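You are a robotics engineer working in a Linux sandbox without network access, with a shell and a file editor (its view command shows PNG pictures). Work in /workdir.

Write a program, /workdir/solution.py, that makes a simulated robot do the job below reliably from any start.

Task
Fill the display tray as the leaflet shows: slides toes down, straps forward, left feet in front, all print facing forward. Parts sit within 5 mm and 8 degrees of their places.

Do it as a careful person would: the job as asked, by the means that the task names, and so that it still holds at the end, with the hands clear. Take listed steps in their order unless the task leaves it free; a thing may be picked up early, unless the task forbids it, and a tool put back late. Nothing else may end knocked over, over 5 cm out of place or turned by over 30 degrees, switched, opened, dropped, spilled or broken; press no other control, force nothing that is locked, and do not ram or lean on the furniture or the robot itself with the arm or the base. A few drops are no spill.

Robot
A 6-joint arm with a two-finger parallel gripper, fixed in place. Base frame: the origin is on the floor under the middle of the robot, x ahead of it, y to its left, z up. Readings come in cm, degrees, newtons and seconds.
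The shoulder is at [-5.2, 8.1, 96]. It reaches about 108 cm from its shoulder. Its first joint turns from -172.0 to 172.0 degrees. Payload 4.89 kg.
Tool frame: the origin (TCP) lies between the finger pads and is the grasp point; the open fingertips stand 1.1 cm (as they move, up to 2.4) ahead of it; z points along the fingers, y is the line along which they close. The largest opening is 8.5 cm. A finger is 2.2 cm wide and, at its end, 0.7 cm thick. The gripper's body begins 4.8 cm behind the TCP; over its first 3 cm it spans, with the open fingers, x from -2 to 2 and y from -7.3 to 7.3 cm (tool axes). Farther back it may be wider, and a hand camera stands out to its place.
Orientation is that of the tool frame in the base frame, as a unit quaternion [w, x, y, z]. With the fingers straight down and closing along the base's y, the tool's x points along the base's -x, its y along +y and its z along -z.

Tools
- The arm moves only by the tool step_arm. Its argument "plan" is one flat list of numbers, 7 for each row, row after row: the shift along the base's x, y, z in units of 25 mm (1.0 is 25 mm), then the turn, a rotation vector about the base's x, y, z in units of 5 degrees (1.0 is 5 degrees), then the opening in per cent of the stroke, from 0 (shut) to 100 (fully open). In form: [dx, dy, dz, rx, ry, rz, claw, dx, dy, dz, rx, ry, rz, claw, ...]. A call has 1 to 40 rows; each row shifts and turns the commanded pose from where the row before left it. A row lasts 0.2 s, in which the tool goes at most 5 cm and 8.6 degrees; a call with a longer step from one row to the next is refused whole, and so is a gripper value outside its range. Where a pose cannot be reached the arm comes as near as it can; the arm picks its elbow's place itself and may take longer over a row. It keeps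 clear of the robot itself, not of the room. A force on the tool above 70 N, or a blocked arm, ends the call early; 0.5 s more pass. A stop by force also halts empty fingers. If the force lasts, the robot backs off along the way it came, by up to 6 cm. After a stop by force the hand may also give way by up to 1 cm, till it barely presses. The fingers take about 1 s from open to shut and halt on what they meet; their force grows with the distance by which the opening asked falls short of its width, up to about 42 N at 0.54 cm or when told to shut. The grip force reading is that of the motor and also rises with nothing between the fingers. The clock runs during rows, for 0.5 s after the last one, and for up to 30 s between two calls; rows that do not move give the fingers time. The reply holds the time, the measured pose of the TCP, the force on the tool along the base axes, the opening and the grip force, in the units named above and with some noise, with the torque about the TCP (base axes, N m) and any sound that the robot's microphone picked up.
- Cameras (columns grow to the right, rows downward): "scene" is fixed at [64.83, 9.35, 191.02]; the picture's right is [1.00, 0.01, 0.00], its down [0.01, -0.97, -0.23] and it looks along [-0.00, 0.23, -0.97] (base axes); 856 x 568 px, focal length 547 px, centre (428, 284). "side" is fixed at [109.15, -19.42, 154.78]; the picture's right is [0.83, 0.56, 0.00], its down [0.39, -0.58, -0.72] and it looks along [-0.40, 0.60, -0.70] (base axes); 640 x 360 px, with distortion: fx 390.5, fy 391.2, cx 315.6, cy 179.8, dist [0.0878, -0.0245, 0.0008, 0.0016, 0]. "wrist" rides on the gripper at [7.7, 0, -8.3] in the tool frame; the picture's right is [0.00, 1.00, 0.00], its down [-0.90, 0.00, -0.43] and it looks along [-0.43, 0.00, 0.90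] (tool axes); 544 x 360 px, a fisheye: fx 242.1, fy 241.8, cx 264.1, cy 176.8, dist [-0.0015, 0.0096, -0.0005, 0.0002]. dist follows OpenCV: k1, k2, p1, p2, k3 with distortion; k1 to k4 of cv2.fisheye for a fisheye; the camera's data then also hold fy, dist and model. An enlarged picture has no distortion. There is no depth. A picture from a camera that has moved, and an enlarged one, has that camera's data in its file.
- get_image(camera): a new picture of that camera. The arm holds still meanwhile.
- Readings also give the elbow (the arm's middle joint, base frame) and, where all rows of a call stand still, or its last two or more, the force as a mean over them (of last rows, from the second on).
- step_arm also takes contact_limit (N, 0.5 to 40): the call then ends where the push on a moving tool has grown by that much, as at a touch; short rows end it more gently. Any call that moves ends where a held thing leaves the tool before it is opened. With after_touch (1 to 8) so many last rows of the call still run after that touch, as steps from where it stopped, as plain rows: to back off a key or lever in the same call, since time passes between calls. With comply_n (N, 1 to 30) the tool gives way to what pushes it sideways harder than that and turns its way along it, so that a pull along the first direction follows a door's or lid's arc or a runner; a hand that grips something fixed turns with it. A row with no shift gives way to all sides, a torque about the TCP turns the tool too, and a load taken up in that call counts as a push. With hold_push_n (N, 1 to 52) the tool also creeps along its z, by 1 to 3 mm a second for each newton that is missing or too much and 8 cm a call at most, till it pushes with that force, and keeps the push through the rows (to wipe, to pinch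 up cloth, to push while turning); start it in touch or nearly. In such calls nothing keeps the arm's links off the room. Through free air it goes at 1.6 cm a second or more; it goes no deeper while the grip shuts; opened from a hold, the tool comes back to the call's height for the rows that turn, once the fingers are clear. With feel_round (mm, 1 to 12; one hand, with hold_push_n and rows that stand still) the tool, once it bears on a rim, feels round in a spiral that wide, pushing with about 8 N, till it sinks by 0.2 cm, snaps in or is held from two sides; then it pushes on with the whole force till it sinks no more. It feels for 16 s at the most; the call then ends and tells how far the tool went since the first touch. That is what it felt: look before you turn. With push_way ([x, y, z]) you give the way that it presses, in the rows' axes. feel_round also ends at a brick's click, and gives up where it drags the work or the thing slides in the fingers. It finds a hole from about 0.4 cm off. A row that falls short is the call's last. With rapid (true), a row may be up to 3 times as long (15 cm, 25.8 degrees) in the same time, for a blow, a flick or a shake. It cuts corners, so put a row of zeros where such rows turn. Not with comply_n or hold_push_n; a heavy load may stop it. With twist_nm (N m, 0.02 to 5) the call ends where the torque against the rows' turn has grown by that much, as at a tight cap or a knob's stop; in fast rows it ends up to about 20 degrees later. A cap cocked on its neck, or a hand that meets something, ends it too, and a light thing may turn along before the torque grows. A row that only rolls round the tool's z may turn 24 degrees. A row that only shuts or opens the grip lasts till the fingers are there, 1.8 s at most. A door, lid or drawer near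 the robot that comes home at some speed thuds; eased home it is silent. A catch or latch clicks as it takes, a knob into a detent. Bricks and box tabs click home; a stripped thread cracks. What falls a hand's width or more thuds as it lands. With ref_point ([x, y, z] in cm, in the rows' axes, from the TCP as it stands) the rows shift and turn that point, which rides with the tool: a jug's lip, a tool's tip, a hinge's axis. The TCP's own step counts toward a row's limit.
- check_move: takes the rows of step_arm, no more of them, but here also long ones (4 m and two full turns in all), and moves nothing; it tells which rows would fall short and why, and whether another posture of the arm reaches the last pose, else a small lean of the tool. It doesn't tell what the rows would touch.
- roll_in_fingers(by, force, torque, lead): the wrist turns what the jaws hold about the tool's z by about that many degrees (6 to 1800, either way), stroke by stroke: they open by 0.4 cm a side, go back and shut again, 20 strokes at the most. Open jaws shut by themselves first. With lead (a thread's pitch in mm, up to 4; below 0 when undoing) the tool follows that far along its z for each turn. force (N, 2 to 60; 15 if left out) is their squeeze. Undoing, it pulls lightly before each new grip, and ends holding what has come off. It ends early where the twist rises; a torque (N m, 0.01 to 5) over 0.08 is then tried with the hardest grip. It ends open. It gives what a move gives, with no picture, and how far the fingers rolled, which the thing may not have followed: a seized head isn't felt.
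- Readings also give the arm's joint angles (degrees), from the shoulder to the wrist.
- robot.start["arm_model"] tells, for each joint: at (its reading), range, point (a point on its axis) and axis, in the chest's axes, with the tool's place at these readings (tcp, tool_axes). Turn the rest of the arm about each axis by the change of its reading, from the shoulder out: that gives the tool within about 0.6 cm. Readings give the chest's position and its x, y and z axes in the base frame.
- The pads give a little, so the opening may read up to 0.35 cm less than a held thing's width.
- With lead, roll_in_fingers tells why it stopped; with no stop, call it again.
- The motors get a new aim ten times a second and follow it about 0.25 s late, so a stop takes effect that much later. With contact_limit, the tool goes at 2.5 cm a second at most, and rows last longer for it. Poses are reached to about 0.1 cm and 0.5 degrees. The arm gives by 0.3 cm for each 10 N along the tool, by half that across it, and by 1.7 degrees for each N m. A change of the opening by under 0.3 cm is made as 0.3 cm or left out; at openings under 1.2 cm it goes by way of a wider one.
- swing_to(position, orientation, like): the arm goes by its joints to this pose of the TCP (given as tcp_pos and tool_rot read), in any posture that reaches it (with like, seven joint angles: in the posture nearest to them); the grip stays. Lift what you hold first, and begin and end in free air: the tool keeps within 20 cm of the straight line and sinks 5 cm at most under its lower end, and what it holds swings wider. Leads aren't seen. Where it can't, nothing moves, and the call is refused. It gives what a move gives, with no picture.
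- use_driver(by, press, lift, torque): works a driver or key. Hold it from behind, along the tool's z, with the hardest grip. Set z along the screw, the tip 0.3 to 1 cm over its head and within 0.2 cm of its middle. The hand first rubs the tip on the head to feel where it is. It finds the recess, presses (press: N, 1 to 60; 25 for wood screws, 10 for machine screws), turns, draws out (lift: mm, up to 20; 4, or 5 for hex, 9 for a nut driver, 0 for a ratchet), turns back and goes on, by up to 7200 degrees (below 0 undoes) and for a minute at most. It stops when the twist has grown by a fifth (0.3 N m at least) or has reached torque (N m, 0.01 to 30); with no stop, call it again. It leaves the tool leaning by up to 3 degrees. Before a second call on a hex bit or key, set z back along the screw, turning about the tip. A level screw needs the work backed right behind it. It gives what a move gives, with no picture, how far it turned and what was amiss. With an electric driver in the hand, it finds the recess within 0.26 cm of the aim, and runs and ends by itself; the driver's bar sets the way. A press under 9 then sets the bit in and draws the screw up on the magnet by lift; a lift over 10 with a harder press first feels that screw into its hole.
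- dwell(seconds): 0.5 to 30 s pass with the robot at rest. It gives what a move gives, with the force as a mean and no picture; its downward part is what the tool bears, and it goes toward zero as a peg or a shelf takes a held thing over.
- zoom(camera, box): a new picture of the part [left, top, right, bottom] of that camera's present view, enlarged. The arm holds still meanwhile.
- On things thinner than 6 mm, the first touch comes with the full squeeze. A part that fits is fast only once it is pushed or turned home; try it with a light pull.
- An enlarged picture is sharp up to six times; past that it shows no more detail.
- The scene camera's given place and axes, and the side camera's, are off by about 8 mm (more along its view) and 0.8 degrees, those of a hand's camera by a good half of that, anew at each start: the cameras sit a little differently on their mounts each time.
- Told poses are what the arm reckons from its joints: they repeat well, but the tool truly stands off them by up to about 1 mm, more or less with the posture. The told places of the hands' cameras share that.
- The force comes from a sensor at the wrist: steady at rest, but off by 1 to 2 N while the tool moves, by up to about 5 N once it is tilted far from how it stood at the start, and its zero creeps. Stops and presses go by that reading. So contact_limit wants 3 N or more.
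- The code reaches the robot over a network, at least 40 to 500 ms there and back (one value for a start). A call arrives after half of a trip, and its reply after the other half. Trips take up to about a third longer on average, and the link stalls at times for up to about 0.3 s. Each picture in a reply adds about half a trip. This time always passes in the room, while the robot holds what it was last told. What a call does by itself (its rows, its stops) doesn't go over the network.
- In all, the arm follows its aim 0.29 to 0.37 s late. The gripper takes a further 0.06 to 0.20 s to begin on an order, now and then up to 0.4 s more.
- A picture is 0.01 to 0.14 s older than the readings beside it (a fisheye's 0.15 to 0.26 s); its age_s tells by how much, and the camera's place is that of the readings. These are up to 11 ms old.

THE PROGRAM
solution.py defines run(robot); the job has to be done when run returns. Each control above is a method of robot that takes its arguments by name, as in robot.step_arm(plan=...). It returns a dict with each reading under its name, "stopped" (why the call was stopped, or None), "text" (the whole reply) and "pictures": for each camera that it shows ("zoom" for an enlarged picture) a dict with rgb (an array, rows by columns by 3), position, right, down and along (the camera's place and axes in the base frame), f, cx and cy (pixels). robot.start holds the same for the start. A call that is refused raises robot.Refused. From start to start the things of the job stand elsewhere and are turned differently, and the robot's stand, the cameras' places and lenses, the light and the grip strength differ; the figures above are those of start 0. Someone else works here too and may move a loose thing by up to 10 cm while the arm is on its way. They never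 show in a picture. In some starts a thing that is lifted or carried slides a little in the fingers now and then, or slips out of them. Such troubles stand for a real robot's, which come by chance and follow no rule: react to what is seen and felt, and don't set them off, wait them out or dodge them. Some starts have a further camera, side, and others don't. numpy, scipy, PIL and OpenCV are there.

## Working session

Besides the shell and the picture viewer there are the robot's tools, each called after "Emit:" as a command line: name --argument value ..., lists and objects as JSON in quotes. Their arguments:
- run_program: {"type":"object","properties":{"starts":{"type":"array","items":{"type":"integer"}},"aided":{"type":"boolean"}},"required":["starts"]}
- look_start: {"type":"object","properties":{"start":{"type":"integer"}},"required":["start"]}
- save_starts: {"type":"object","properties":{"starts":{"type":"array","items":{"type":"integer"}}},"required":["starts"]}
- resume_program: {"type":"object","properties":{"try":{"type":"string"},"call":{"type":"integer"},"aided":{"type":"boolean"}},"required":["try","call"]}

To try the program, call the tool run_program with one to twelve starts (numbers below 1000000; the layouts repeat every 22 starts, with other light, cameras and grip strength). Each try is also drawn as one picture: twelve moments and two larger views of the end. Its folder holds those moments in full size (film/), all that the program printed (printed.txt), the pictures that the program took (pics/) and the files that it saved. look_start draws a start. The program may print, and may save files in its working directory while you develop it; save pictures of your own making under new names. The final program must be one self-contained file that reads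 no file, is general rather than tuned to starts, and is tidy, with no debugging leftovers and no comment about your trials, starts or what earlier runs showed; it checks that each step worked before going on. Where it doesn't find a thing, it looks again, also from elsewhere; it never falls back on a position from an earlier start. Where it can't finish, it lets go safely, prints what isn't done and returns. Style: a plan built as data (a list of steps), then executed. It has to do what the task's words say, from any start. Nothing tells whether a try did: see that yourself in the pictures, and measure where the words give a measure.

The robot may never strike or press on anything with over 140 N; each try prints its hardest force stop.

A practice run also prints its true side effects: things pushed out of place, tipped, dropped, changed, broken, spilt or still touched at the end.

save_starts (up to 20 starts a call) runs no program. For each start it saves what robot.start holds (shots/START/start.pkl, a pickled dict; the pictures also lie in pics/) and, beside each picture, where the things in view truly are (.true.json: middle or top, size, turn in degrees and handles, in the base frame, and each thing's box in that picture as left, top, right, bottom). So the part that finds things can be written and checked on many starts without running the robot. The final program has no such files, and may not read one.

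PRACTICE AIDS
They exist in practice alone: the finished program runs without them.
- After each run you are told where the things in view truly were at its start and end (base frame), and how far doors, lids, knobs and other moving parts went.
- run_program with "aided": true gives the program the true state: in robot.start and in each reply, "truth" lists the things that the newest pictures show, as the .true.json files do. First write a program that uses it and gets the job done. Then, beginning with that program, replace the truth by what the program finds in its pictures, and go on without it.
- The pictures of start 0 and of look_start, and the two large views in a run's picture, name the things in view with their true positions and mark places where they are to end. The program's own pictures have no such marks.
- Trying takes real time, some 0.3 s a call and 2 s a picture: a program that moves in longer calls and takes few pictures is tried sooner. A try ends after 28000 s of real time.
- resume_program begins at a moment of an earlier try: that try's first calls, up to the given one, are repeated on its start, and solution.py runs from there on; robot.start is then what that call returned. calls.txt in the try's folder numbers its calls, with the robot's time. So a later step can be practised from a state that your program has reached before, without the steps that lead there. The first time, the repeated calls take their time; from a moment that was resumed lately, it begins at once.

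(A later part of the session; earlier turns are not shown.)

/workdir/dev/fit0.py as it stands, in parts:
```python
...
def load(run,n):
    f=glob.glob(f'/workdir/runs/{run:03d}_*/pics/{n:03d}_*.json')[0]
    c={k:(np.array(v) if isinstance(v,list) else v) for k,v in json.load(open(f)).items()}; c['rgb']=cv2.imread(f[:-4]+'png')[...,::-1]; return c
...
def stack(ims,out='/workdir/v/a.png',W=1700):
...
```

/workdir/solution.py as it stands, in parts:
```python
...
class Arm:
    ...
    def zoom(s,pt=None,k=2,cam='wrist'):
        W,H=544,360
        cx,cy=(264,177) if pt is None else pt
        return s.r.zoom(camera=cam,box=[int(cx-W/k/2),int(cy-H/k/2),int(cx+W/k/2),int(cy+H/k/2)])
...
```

View /workdir/v/a.png

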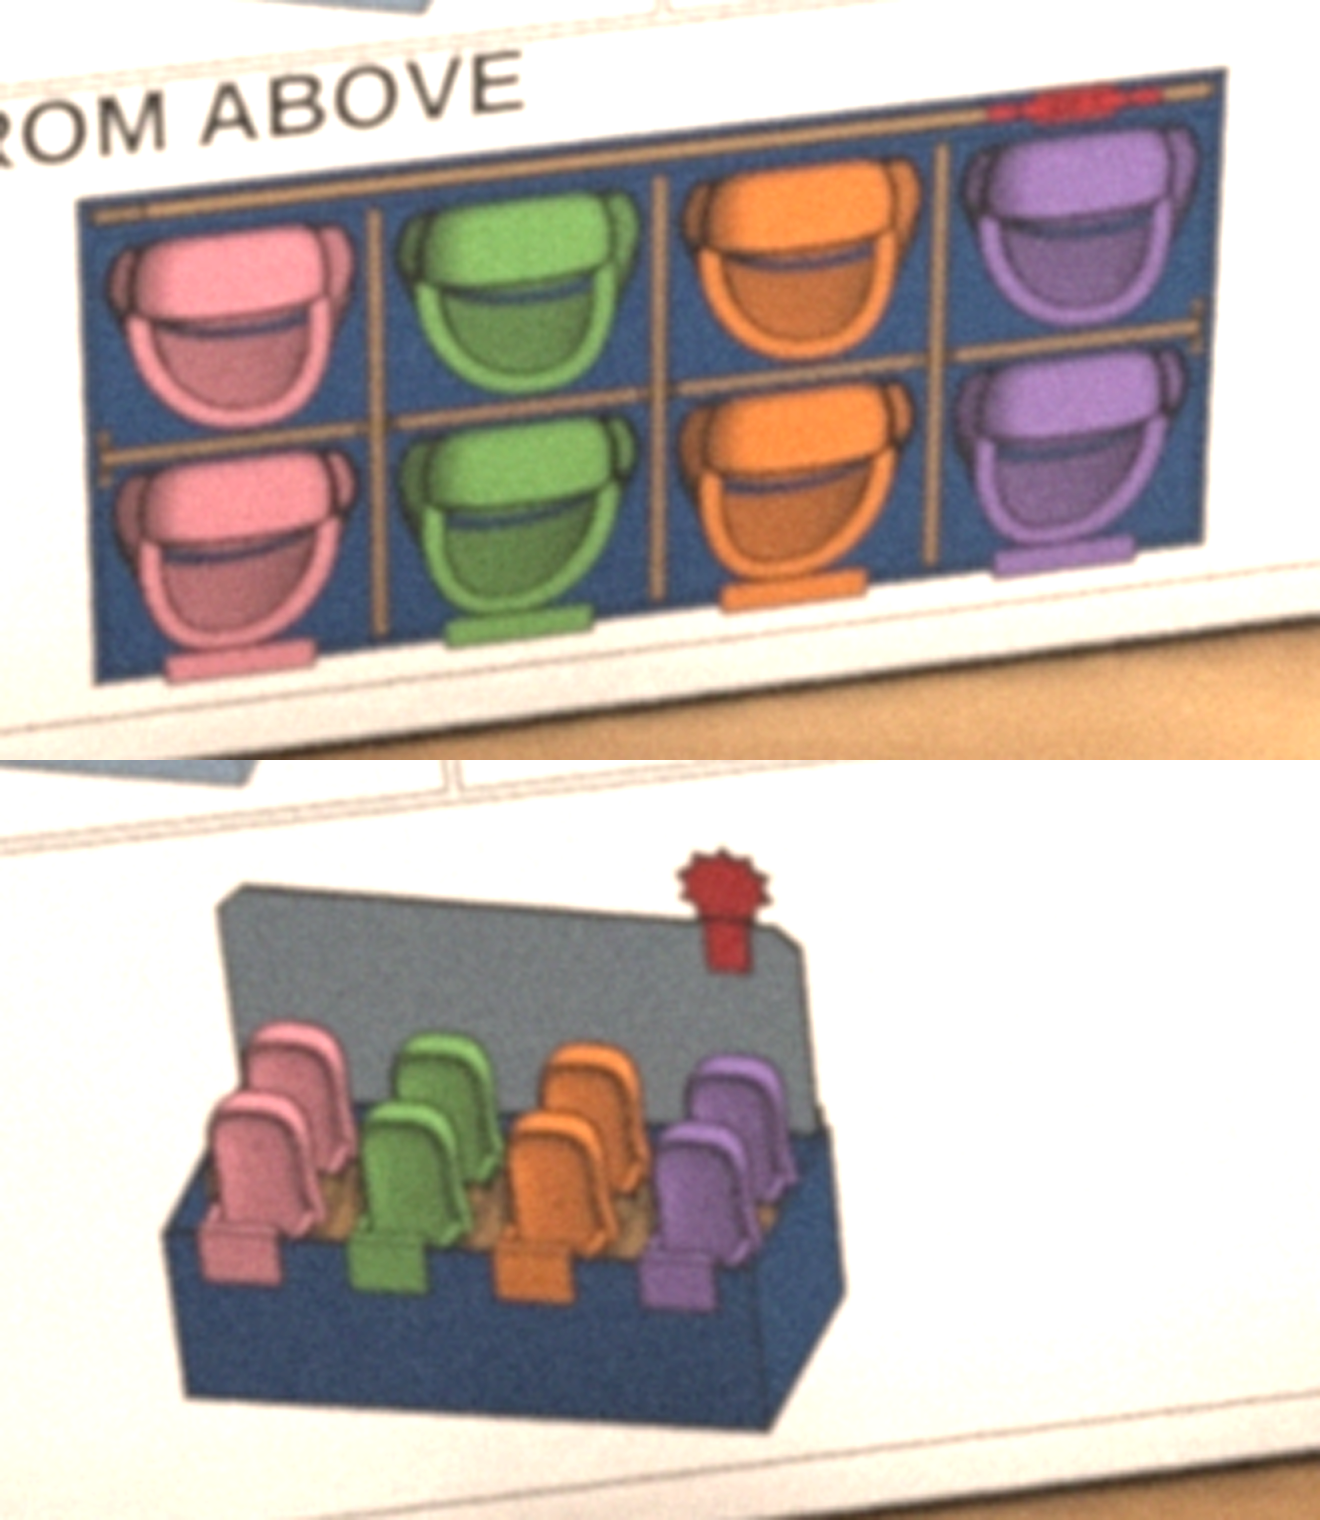

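View /workdir/v/b.png

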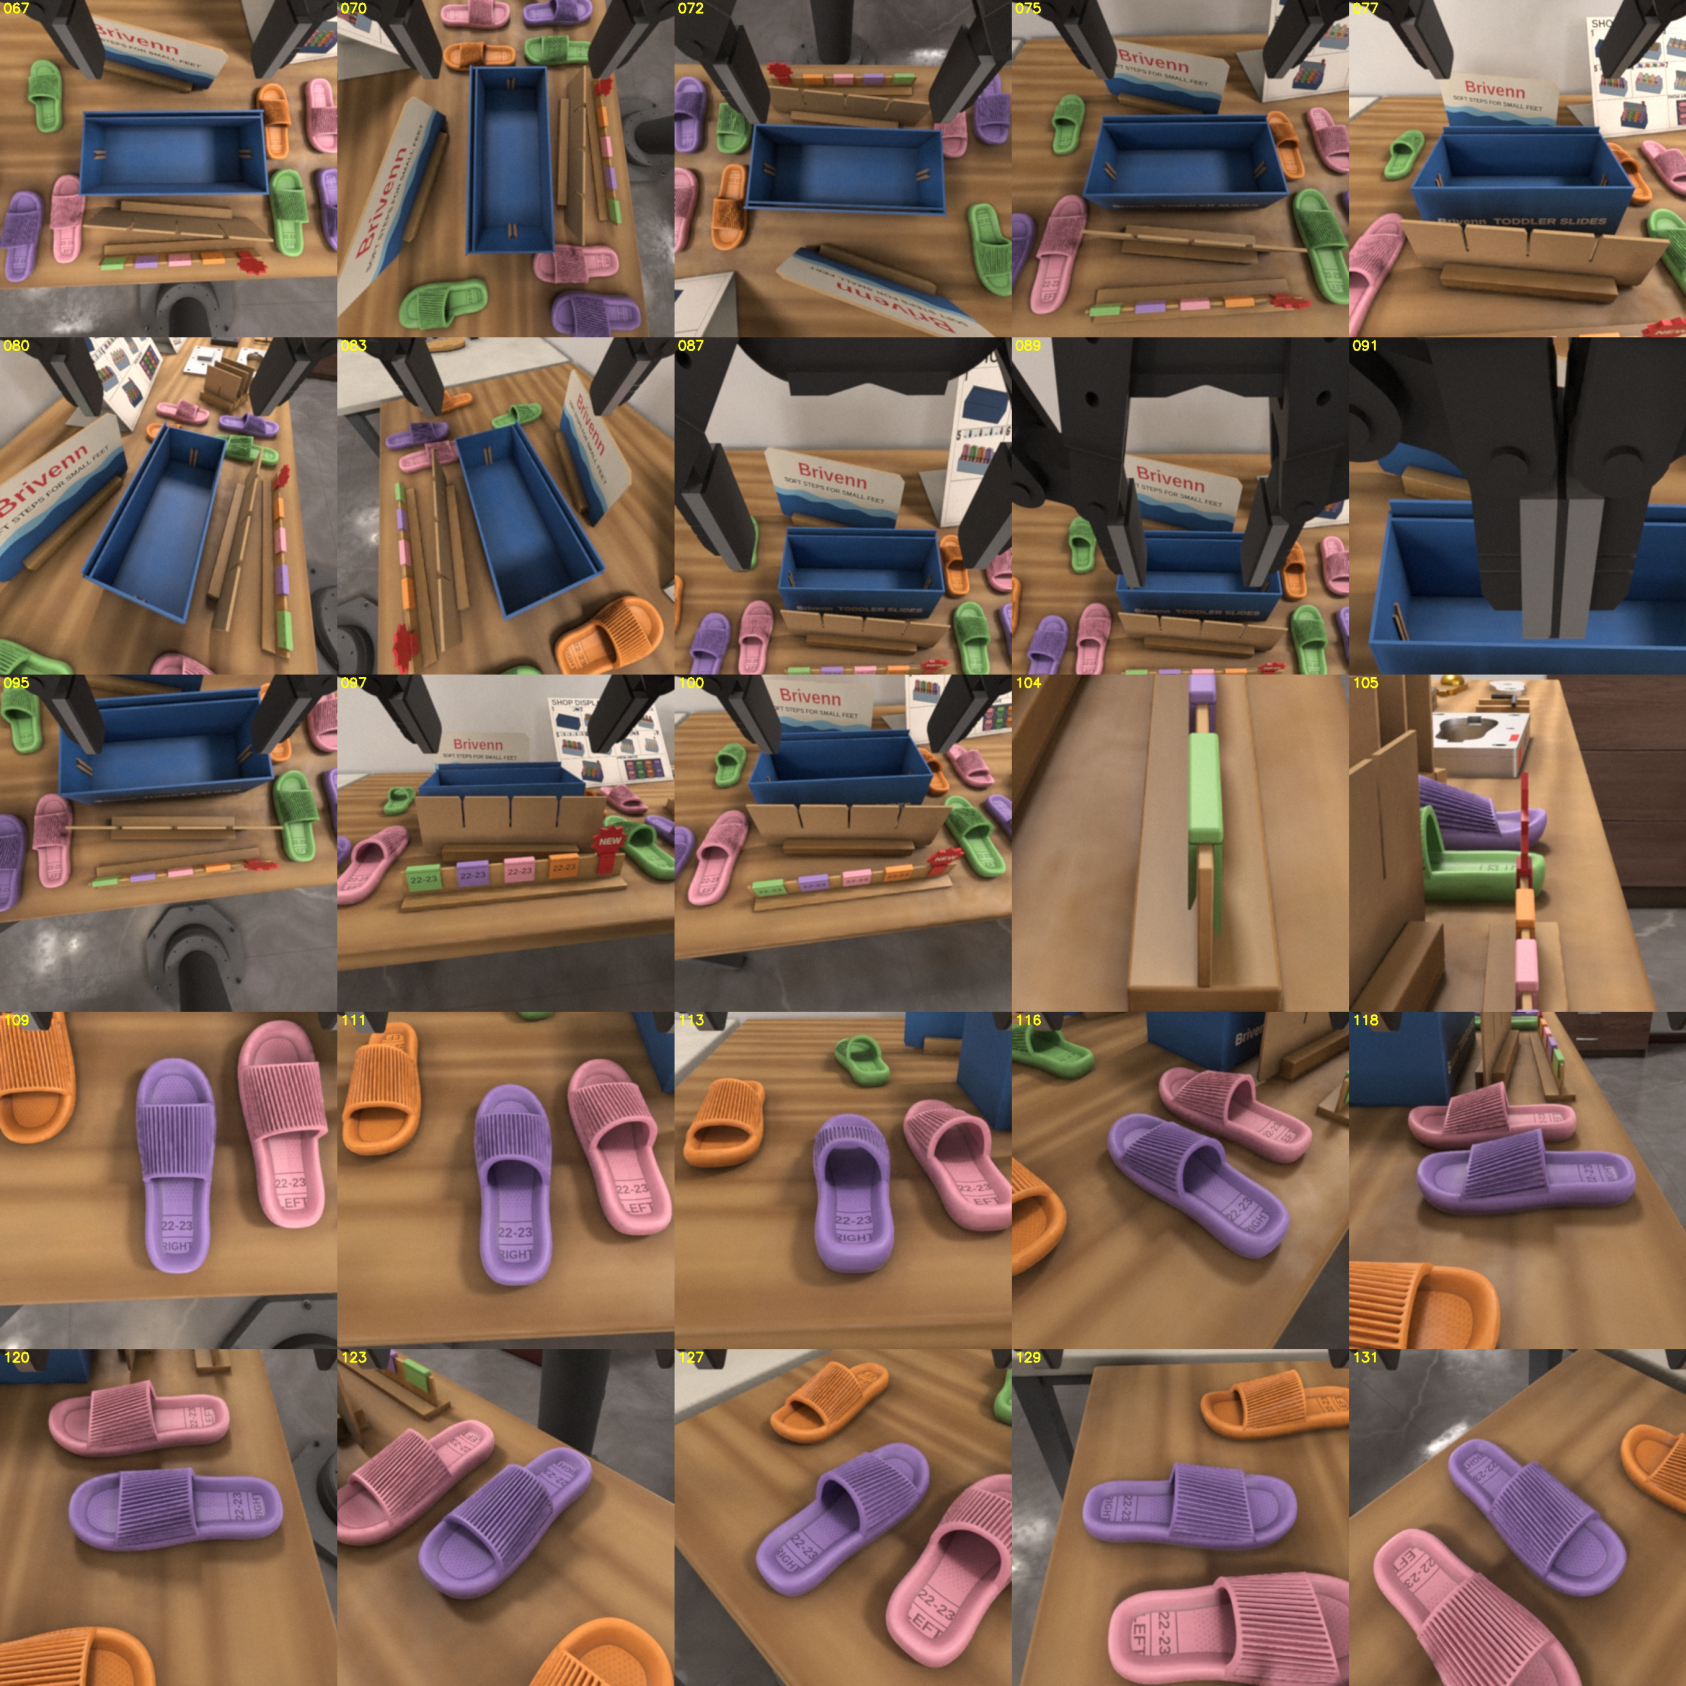

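```bash
cd /workdir; python3 -c "
import pickle,numpy as np,json
for s in range(0,20,1):
    d=pickle.load(open(f'shots/{s}/start.pkl','rb'))
    c=d['pictures']['scene']
    print(s,d['chest position'],d['tcp_pos'],d['tool_rot'],np.round(c['position']),np.round(c['along'],2),round(c['f']),c.get('model'))
print(d['arm_model']); print(d.keys()); print(d['text'])
print(json.dumps(json.load(open('shots/3/pics/000_scene.true.json'))['things'][:5]))
"; cat runs/008_start5/calls.txt | tail -5; ls runs/008_start5
```

```text
0 [0.0, -0.01, 96.0] [19.19, 41.21, 108.57] [0.0, 0.0, 1.0, 0.0] [ 65.   9. 191.] [-0.    0.23 -0.97] 547 None
1 [-0.0, 0.0, 96.0] [22.02, 42.15, 105.31] [0.0, 0.0, 1.0, 0.0] [ 52.  22. 185.] [ 0.07  0.18 -0.98] 630 None
2 [-0.01, 0.02, 96.01] [20.77, 40.46, 101.79] [-0.001, 0.0, 1.0, 0.0] [ 39.  22. 191.] [ 0.14  0.25 -0.96] 691 None
3 [-0.01, 0.01, 96.0] [52.11, 20.67, 103.65] [0.0, 0.0, 1.0, 0.0] [ 24.  36. 193.] [ 0.31  0.16 -0.94] 780 None
4 [0.01, -0.04, 96.01] [3.14, 43.43, 108.77] [-0.001, 0.0, 1.0, -0.001] [ 40.  27. 191.] [ 0.04  0.23 -0.97] 696 None
5 [0.01, -0.02, 95.99] [55.0, 10.76, 102.57] [0.001, -0.001, 1.0, 0.0] [ 19.  21. 190.] [ 0.33  0.21 -0.92] 748 None
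6 [-0.02, 0.01, 95.99] [17.33, 46.81, 103.6] [0.0, 0.0, 1.0, 0.0] [ 42.  32. 194.] [ 0.11  0.15 -0.98] 686 None
7 [0.0, 0.01, 95.99] [49.29, 32.56, 111.73] [0.0, 0.0, 1.0, 0.0] [ 65.  41. 231.] [ 0.06  0.08 -1.  ] 771 None
8 [-0.01, 0.02, 95.99] [15.56, 45.18, 104.29] [0.0, 0.0, 1.0, -0.001] [ 17.  45. 195.] [ 0.29  0.1  -0.95] 716 None
9 [-0.01, -0.01, 96.0] [57.87, 9.67, 108.48] [0.0, -0.001, 1.0, 0.001] [ 38.  16. 188.] [ 0.13  0.2  -0.97] 659 None
10 [0.0, 0.0, 95.99] [39.1, 48.16, 107.76] [0.0, -0.001, 1.0, 0.0] [ 11.  23. 215.] [ 0.25  0.25 -0.93] 780 None
11 [0.01, -0.01, 95.99] [60.95, 7.52, 111.73] [0.0, 0.0, 1.0, 0.0] [ 19.  47. 191.] [ 0.34 -0.01 -0.94] 568 None
12 [-0.0, -0.0, 95.99] [59.11, 5.01, 108.03] [0.0, 0.0, 1.0, 0.0] [ 22.  47. 193.] [ 0.23 -0.   -0.97] 602 None
13 [0.01, 0.0, 96.02] [58.81, 16.15, 106.46] [0.0, 0.0, 1.0, 0.0] [ 34.  34. 194.] [ 0.28  0.09 -0.96] 652 None
14 [-0.01, -0.01, 96.0] [11.38, 49.04, 103.48] [0.001, 0.0, 1.0, 0.0] [ 23.  30. 190.] [ 0.34  0.21 -0.92] 763 None
15 [-0.01, 0.02, 96.0] [52.98, 18.7, 106.8] [0.0, 0.0, 1.0, 0.0] [ 58.  16. 190.] [ 0.1   0.24 -0.96] 678 None
16 [0.01, -0.01, 95.99] [38.06, 20.65, 103.71] [0.001, -0.001, 1.0, -0.001] [ 15.  28. 187.] [ 0.37  0.07 -0.93] 588 None
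17 [0.01, -0.0, 96.0] [53.41, 19.98, 102.84] [0.001, 0.0, 1.0, 0.0] [ 15.  39. 195.] [ 0.29  0.16 -0.95] 764 None
18 [0.01, -0.01, 96.01] [18.42, 49.23, 108.88] [-0.001, 0.0, 1.0, -0.001] [ 36.  30. 191.] [ 0.13  0.14 -0.98] 732 None
19 [0.0, 0.01, 95.99] [42.49, 17.74, 102.73] [-0.001, -0.001, 1.0, 0.0] [ 35.  21. 190.] [ 0.14  0.21 -0.97] 722 None
{'at': [6.63, -12.81, 0.0, 118.33, 105.45, 90.0, 6.57], 'range': [[-170.0, 170.0], [-95.0, 112.0], [0.0, 0.0], [2.0, 164.0], [-66.0, 273.0], [-170.0, 170.0], [-175.0, 175.0]], 'point': [[6.0, 0.0, 0.0], [4.41, 13.71, 0.0], [4.41, 13.71, 0.0], [-3.44, -0.39, 41.44], [34.08, 3.97, 30.96], [32.61, 16.58, 30.96], [42.53, 17.73, 20.94]], 'axis': [[0.0, 0.0, 1.0], [-0.1154, 0.9933, 0.0], [0.0, 0.0, 0.0], [-0.1154, 0.9933, 0.0], [0.1154, -0.9933, 0.0], [-0.9933, -0.1154, 0.0012], [-0.0012, -0.0002, -1.0]], 'slides': [False, False, False, False, False, False, False], 'tcp': [42.51, 17.73, 6.74], 'tool_axes': [[-1.0, -0.001, 0.0012], [-0.001, 1.0, -0.0002], [-0.0012, -0.0002, -1.0]]}
dict_keys(['stopped', 'text', 'clock', 'tcp_pos', 'tool_rot', 'wrist_force', 'moment', 'width', 'gripper_force', 'joint angles', 'elbow', 'chest position', 'chest axes', 'pictures', 'arm_model'])
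clock: 0.0
tcp_pos: [42.49, 17.74, 102.73]
tool_rot: [-0.001, -0.001, 1.0, 0.0]
wrist_force: [0.0, 0.0, 0.0]
moment: [0.0, 0.0, 0.0]
width: 8.52
gripper_force: 0.0
joint angles: [6.6, -12.8, 0.0, 118.3, 105.4, 90.0, 6.6]
elbow: [-3.39, -0.42, 137.41]
chest position: [0.0, 0.01, 95.99]
chest axes: [[1.0, 0.0, 0.0], [0.0, 1.0, 0.0], [0.0, 0.0, 1.0]]
[{"name": "display tray", "centre": [54.1, 61.0, 79.6], "size": [27.5, 12.2, 11.3], "yaw": -47.0, "tilt": 0, "foot_top_z": [74.0, 85.3], "box": [262, 242, 465, 389]}, {"name": "long divider", "centre": [45.0, 48.5, 79.2], "size": [26.8, 0.3, 9.5], "yaw": -49.0, "tilt": 0, "foot_top_z": [74.5, 84.0], "box": [318, 373, 503, 435]}, {"name": "short divider", "centre": [74.8, 23.1, 79.2], "size": [10.8, 0.3, 9.5], "yaw": 26.0, "tilt": 0, "foot_top_z": [74.5, 84.0], "box": [638, 261, 661, 346]}, {"name": "short divider", "centre": [76.4, 19.9, 79.2], "size": [10.8, 0.3, 9.5], "yaw": 26.0, "tilt": 0, "foot_top_z": [74.5, 84.0], "box": [660, 260, 685, 346]}, {"name": "short divider", "centre": [77.9, 16.8, 79.2], "size": [10.8, 0.3, 9.5], "yaw": 26.0, "tilt": 0, "foot_top_z": [74.5, 84.0], "box": [682, 260, 707, 333]}]
143 270.2 s step_arm
144 270.6 s zoom
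145 272.4 s step_arm
146 275.4 s step_arm
147 275.9 s zoom
calls.txt
film
film.png
pics
printed.txt
shots.pkl
solution.py
```

```bash
mkdir -p /workdir/src; cd /workdir; cat > src/a_core.py <<'EOF'
"""Fill the display tray as the leaflet shows.

The job is the list PLAN at the end of this file. Each step finds its part with the cameras, takes
it, puts it in its place and looks whether it sits there.
Lengths are in cm, angles in degrees, and poses are 4 x 4 matrices in the base frame.
"""
from dataclasses import dataclass, field
from itertools import product

import cv2
import numpy as np
from numpy.linalg import inv, norm
from scipy.ndimage import map_coordinates
from scipy.spatial.transform import Rotation


class Trouble(Exception):
    """Something did not go as planned."""


# ---------------------------------------------------------------------------------------- poses

X, Y, Z = np.eye(3)


def unit(v):
    return v / np.maximum(norm(v, axis=-1, keepdims=True), 1e-9)


def frame(origin, axes):
    pose = np.eye(4)
    pose[:3, :3], pose[:3, 3] = axes, origin
    return pose


def shift(x=0.0, y=0.0, z=0.0):
    return frame((x, y, z), np.eye(3))


def turn(axis, angle):
    return frame((0, 0, 0), cv2.Rodrigues(np.radians(angle) * np.asarray(axis, float))[0])


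def nudge(six):
    """The pose given by a shift and a rotation vector."""
    return shift(*six[:3]) @ turn(six[3:6], 1)


def rotation_vector(pose):
    return Rotation.from_matrix(pose[:3, :3]).as_rotvec(degrees=True)


def apply(pose, points):
    return np.asarray(points, float) @ pose[:3, :3].T + pose[:3, 3]


def at(pose):
    return pose[:3, 3]


def bearing(v):
    return np.degrees(np.arctan2(v[1], v[0]))


def heading(angle):
    return turn(Z, angle)[:3, 0]


def corners(low, high):
    return np.array(list(product(*zip(low, high))), float)


def span(low, high, step):
    return np.linspace(low, high, int(np.ceil((high - low) / step - 1e-6)) + 1)


def grid(*ranges):
    return np.stack(np.meshgrid(*ranges, indexing="ij"), -1).reshape(-1, len(ranges)).astype(float)


# ------------------------------------------------------------------------------------------ arm

SHOULDER = np.array([6.0, 0.0, 96.0])            # where the first two axes cross
UPPER_ARM, FOREARM, SIDE_STEP, WRIST, HAND = 42.5, 39.2, 13.4, 10.0, 24.21
JOINT_RANGE = np.array([(-168, 168), (-93, 110), (0, 161), (-63, 270), (20, 160), (-173, 173)])
STROKE = 8.51
DOWN = turn(Y, 180)                              # fingers down, closing along y, camera toward -x
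CAMERA = np.array([7.7, 0.0, -8.26])             # in the tool frame
CAMERA_TILT = 25.5


def solve_arm(tool):
    """Joint angles for a tool pose, the reach to spare, and the points along the arm."""
    along = tool[:3, 2]
    wrist = at(tool) - HAND * along - SHOULDER
    q1 = bearing(wrist) - np.degrees(np.arcsin(min(1, SIDE_STEP / norm(wrist[:2]))))
    out, side = heading(q1), heading(q1 + 90)
    link = unit(np.cross(along, side))
    knuckle = wrist - WRIST * link
    ahead, up = knuckle @ out, knuckle[2]
    stretch = np.hypot(ahead, up)
    q3 = np.arccos(np.clip((stretch**2 - UPPER_ARM**2 - FOREARM**2) / (2 * UPPER_ARM * FOREARM), -1, 1))
    q2 = np.arctan2(ahead, up) - np.arctan2(FOREARM * np.sin(q3), UPPER_ARM + FOREARM * np.cos(q3))
    q4 = q2 + q3 - np.arctan2(-link[2], link @ out)
    q5 = np.arccos(along @ side)
    q6 = np.arctan2(np.cross(tool[:3, 0], link) @ along, -link @ tool[:3, 0])
    elbow = UPPER_ARM * (np.sin(q2) * out + np.cos(q2) * Z)
    chain = [elbow, knuckle - (SIDE_STEP - 0.7) * side, knuckle + side, knuckle, wrist, wrist + 10 * along]
    return np.r_[q1, np.degrees([q2, q3, q4, q5, q6])], UPPER_ARM + FOREARM - stretch, SHOULDER + chain


def tool_axes(q):
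    return (turn(Z, q[0]) @ turn(Y, q[1] + q[2] - q[3]) @ turn(X, 90 - q[4]) @ DOWN @ turn(Z, q[5]))[:3, :3]


def reachable(tool, spare=0.5):
    q, left, _ = solve_arm(tool)
    return left >= spare and bool(np.all((q >= JOINT_RANGE[:, 0]) & (q <= JOINT_RANGE[:, 1])))


def outward(point):
    return unit((point - SHOULDER) * (1, 1, 0))


def drawn_in(tool, spare=1.0):
    """The pose, moved toward the robot as far as the reach asks."""
    for _ in range(8):
        lack = spare - solve_arm(tool)[1]
        if lack <= 0:
            break
        tool = shift(*outward(at(tool)) * -(lack + 0.05)) @ tool
    return tool


def fingertip(gap):
    """How far the fingertips stand ahead of the TCP at this opening."""
    return np.sqrt(5.75**2 - (gap / 2 - 0.57) ** 2) - 3.3


def hand_balls(gap):
    """Balls (x, y, z, radius) in the tool frame that cover the gripper and its camera."""
    tip, pad = fingertip(gap), gap / 2
    finger = [(x, pad + 0.35, tip - 0.35, 0.35) for x in (-0.8, 0, 0.8)]
    finger += [(x, pad + 0.6, tip - back, 0.65) for x in (-0.5, 0.5) for back in (1.5, 2.8)]
    finger += [(0, pad + 1.2, tip - 4.2, 1.3), (0, pad + 1.8, tip - 5.6, 1.5)]
    finger += [(x, y, -6.6, 1.6) for x in (-0.5, 0.5) for y in (1.2, 3.3, 4.7 + gap / 9)]
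    body = [(0, 0, -9.5, 4.0), (0, 0, -13, 4.2), (4.5, 0, -11.5, 2.2), (8.3, 0, -9.7, 2.7)]
    return np.vstack([finger, np.array(finger) * (1, -1, 1, 1), body])


def clearance(tool, balls, boxes):
    """Least distance from the arm, and from balls that ride on the tool, to boxes (pose, low, high)."""
    chain = solve_arm(tool)[2]
    links = np.vstack([np.linspace(a, b, 6) for a, b in zip(chain, chain[1:])])
    centres = np.vstack([apply(tool, balls[:, :3]), links])
    radii = np.r_[balls[:, 3], np.full(len(links), 5.0)]
    least = np.inf
    for pose, low, high in boxes:
        local = (centres - at(pose)) @ pose[:3, :3]
        excess = np.maximum(low - local, local - high)
        least = min(least, np.min(norm(np.maximum(excess, 0), axis=1) + np.minimum(excess.max(1), 0) - radii))
    return least


def straight(start, goal, step=4.0, angle=6.0):
    """Poses along the straight line, the goal included."""
    rotation = rotation_vector(goal @ inv(start))
    count = int(max(1, np.ceil(norm(at(goal) - at(start)) / step), np.ceil(norm(rotation) / angle)))
    return [frame(at(start) + t * (at(goal) - at(start)), (turn(rotation, t) @ start)[:3, :3])
            for t in np.arange(1, count + 1) / count]


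def sweep_round(start, goal):
    """Poses along an arc round the robot, on which the wrist's joints turn evenly."""
    def polar(tool):
        offset = at(tool) - SHOULDER
        return np.r_[bearing(offset), norm(offset[:2]), offset[2], solve_arm(tool)[0]]

    a, b = polar(start), polar(goal)
    change = abs(b - a)
    turning = change[3] + abs((b - a)[4:7] @ (1, 1, -1)) + change[7] + change[8]
    count = int(max(1, change[0] / 3, norm(change[1:3]) / 3.5, turning / 8) + 1)
    stations = np.linspace(a, b, count + 1)[1:-1]
    return [drawn_in(frame(SHOULDER + s[1] * heading(s[0]) + s[2] * Z, tool_axes(s[3:]))) for s in stations] + [goal]


class Arm:
    """Moves the tool and keeps the newest readings."""

    def __init__(self, robot):
        self.robot = robot
        self._read(robot.start)
        self.aim = self.pose
        self.gap = min(self.width, STROKE)

    def _read(self, reply):
        w, x, y, z = reply["tool_rot"]
        self.pose = frame(reply["tcp_pos"], Rotation.from_quat([x, y, z, w]).as_matrix())
        self.width = reply["width"]
        self.force = np.array(reply.get("mean force", reply["wrist_force"]), float)
        self.stopped = reply["stopped"]

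    def follow(self, poses, rest=0, touch=None):
        """Go through the poses. Returns False if a touch, or anything else, ended the move early."""
        rows, last = [], self.aim
        for pose in poses:
            for part in straight(last, pose, 4.8, 8.4):
                rows.append((np.r_[(at(part) - at(last)) / 2.5, rotation_vector(part @ inv(last)) / 5], part))
                last = part
        rows += [(np.zeros(6), last)] * rest
        options = {"contact_limit": float(touch)} if touch else {}
        for first in range(0, len(rows), 40):
            batch = rows[first:first + 40]
            plan = [float(value) for row, _ in batch for value in (*row, 100 * self.gap / STROKE)]
            self._read(self.robot.step_arm(plan=plan, **options))
            self.aim = batch[-1][1]
            if self.stopped or norm(at(self.pose) - at(self.aim)) > 0.6:
                self.aim = self.pose
                return False
        return True

    def move(self, goal, step=3.0, rest=0, touch=None):
        return self.follow(straight(self.aim, goal, step), rest, touch)

    def settle(self, goal):
        """Go to a pose close by, and take out the error that the readings show."""
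        self.move(goal, rest=2)
        for _ in range(3):
            if norm(at(self.pose) - at(goal)) < 0.035 and norm(rotation_vector(goal @ inv(self.pose))) < 0.25:
                break
            self.move(goal @ inv(self.pose) @ self.aim, rest=2)

    def grip(self, gap):
        self.gap = float(np.clip(gap, 0, STROKE))
        self.follow([], rest=3)
        return self.width
EOF
cat > dev/collect.py <<'EOF'
import pickle
def aim_camera(position, target, toward, off=12.0):
    d=unit(target-position); x=unit(-toward+d*(toward@d)); R=frame((0,0,0),np.c_[x,np.cross(d,x),d])@turn(Y,CAMERA_TILT-off)
    return shift(*position)@R@shift(*-CAMERA)
def run(robot):
    a=Arm(robot); T=robot.start['truth']; S=[]
    def th(n): return [t for t in T if n in t['name']]
    def P(t,z=None): p=np.array(t['centre'],float); return p if z is None else np.r_[p[:2],74+z]
    def travel(g):
        H=max(74+28,min(at(g)[2],at(a.aim)[2]))
        up=lambda p: drawn_in(shift(z=max(0,H-at(p)[2]))@p)
        u,v=up(a.aim),up(g); ok=a.follow(straight(a.aim,u)+sweep_round(u,v)+straight(v,g),rest=2)
        if not ok: print('stop',a.stopped)
    def look(tag,target,az,pitch,dist,radius,toward=None,off=12):
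        pos=target+dist*(np.cos(np.radians(pitch))*Z-np.sin(np.radians(pitch))*heading(az))
        tw=heading(az if toward is None else toward)
        for _ in range(40):
            g=aim_camera(pos,target,tw,off)
            if solve_arm(g)[1]>1: break
            pos=pos-outward(pos)
        if not reachable(g): print('unreach',tag); return
        travel(g); shot(tag,target,radius)
    def shot(tag,target,radius):
        c=apply(inv(a.pose@shift(*CAMERA)@turn(Y,-CAMERA_TILT)),target); c=np.array([c[1],-c[0],c[2]])
        uv=np.array([264.1,176.8])+242*np.arctan2(norm(c[:2]),c[2])*unit(c[:2]); h=np.clip(242*np.arctan(radius/norm(c)),45,179)
        uv=np.clip(uv,h,np.array([544,360])-h)
        r=robot.zoom(camera='wrist',box=[float(x) for x in (*(uv-h),*(uv+h))])
        S.append(dict(tag=tag,pic=r['pictures']['zoom'],tool=a.pose,truth=r.get('truth')))
    tr=th('tray')[0]; y=tr['yaw']+90; o=P(tr,10); TR=shift(*P(tr,0))@turn(Z,tr['yaw'])
    look('tray',o,y,35,36,19); look('tray',o,y,5,30,19); look('tray',o,y,12,32,19,y-80); look('tray',o,y+70,35,30,19); look('tray',o,y-70,35,30,19)
    look('left',apply(TR,[-28,0,2]),y,12,45,45,off=8); look('right',apply(TR,[32,0,2]),y,12,45,45,off=8)
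    r=robot.zoom(camera='scene',box=[0,0,856,568]); S.append(dict(tag='scene',pic=r['pictures']['zoom'],tool=a.pose,truth=r.get('truth')))
    s=th('short')
    if len(s)==3:
        s=s[1]; d=s['yaw']
        if heading(d)@outward(P(s))<0: d+=180
        look('short',P(s,10),d,5,22,11); look('short',P(s,8),d,40,24,11); look('short',P(s,8),d-80,35,24,11)
    l=th('long')
    if l: l=l[0]; look('long',P(l,10),l['yaw']+90,0,26,17); look('long',P(l,8),l['yaw']+90,40,28,17); look('long',P(l,10),l['yaw']+180,25,28,17)
    c=th('pink size')
    if c: c=c[0]; look('rail',P(c),c['yaw']+90,45,26,17); look('rail',P(c),c['yaw']+180,12,20,10)
    hd=apply(TR,[-2,13,12]); look('header',hd,y,50,36,20); look('header',hd,y+25,25,32,20)
    for n in ('purple left','orange right','pink right','green right','orange left','pink left'):
        for t in th(n): look(n,P(t),bearing(outward(P(t))),10,25,11)
    pickle.dump(S,open('data.pkl','wb')); print(len(S),[ (s['pic']['rgb'].shape,round(s['pic']['f'])) for s in S[5:8]])
EOF
cat src/a_core.py dev/collect.py > solution.py; python3 -c "
import pickle,numpy as np
from solution import *
d=pickle.load(open('shots/3/start.pkl','rb'))
class R: start=d
a=Arm(R); q,m,c=solve_arm(a.pose); print(q,d['joint angles'],c[0],d['elbow'],np.abs(tool_axes(q)-a.pose[:3,:3]).max())
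g=shift(50,40,90)@turn(Z,30)@turn(Y,-30)@DOWN@turn(Z,70); q=solve_arm(g)[0]; print(q,np.abs(tool_axes(q)-g[:3,:3]).max(), fingertip(8.54),fingertip(.3))
w=d['pictures']['wrist']; print((a.pose@turn(Y,-25.5))[:3,:3], w['right'],w['down'],w['along'])
"
```

```text
[  8.76766754   1.33510627 104.39666549 105.73177176  90.
   8.76766754] [8.8, 1.3, 0.0, 104.4, 105.7, 90.0, 8.8] [  6.97867393   0.15094127 138.48846213] [6.89, 0.81, 138.5] 1.2103362565743486e-16
[ 29.05244586  17.29808256 124.04377446 171.3384642   89.52623913
  69.17937534] 4.440892098500626e-16 1.101420225336363 2.4346403548958504
[[-0.90258528  0.          0.4305111 ]
 [ 0.          1.          0.        ]
 [-0.4305111   0.         -0.90258528]] [-7.e-04  1.e+00  9.e-04] [9.025e-01 3.000e-04 4.308e-01] [ 0.4308  0.0011 -0.9025]
```

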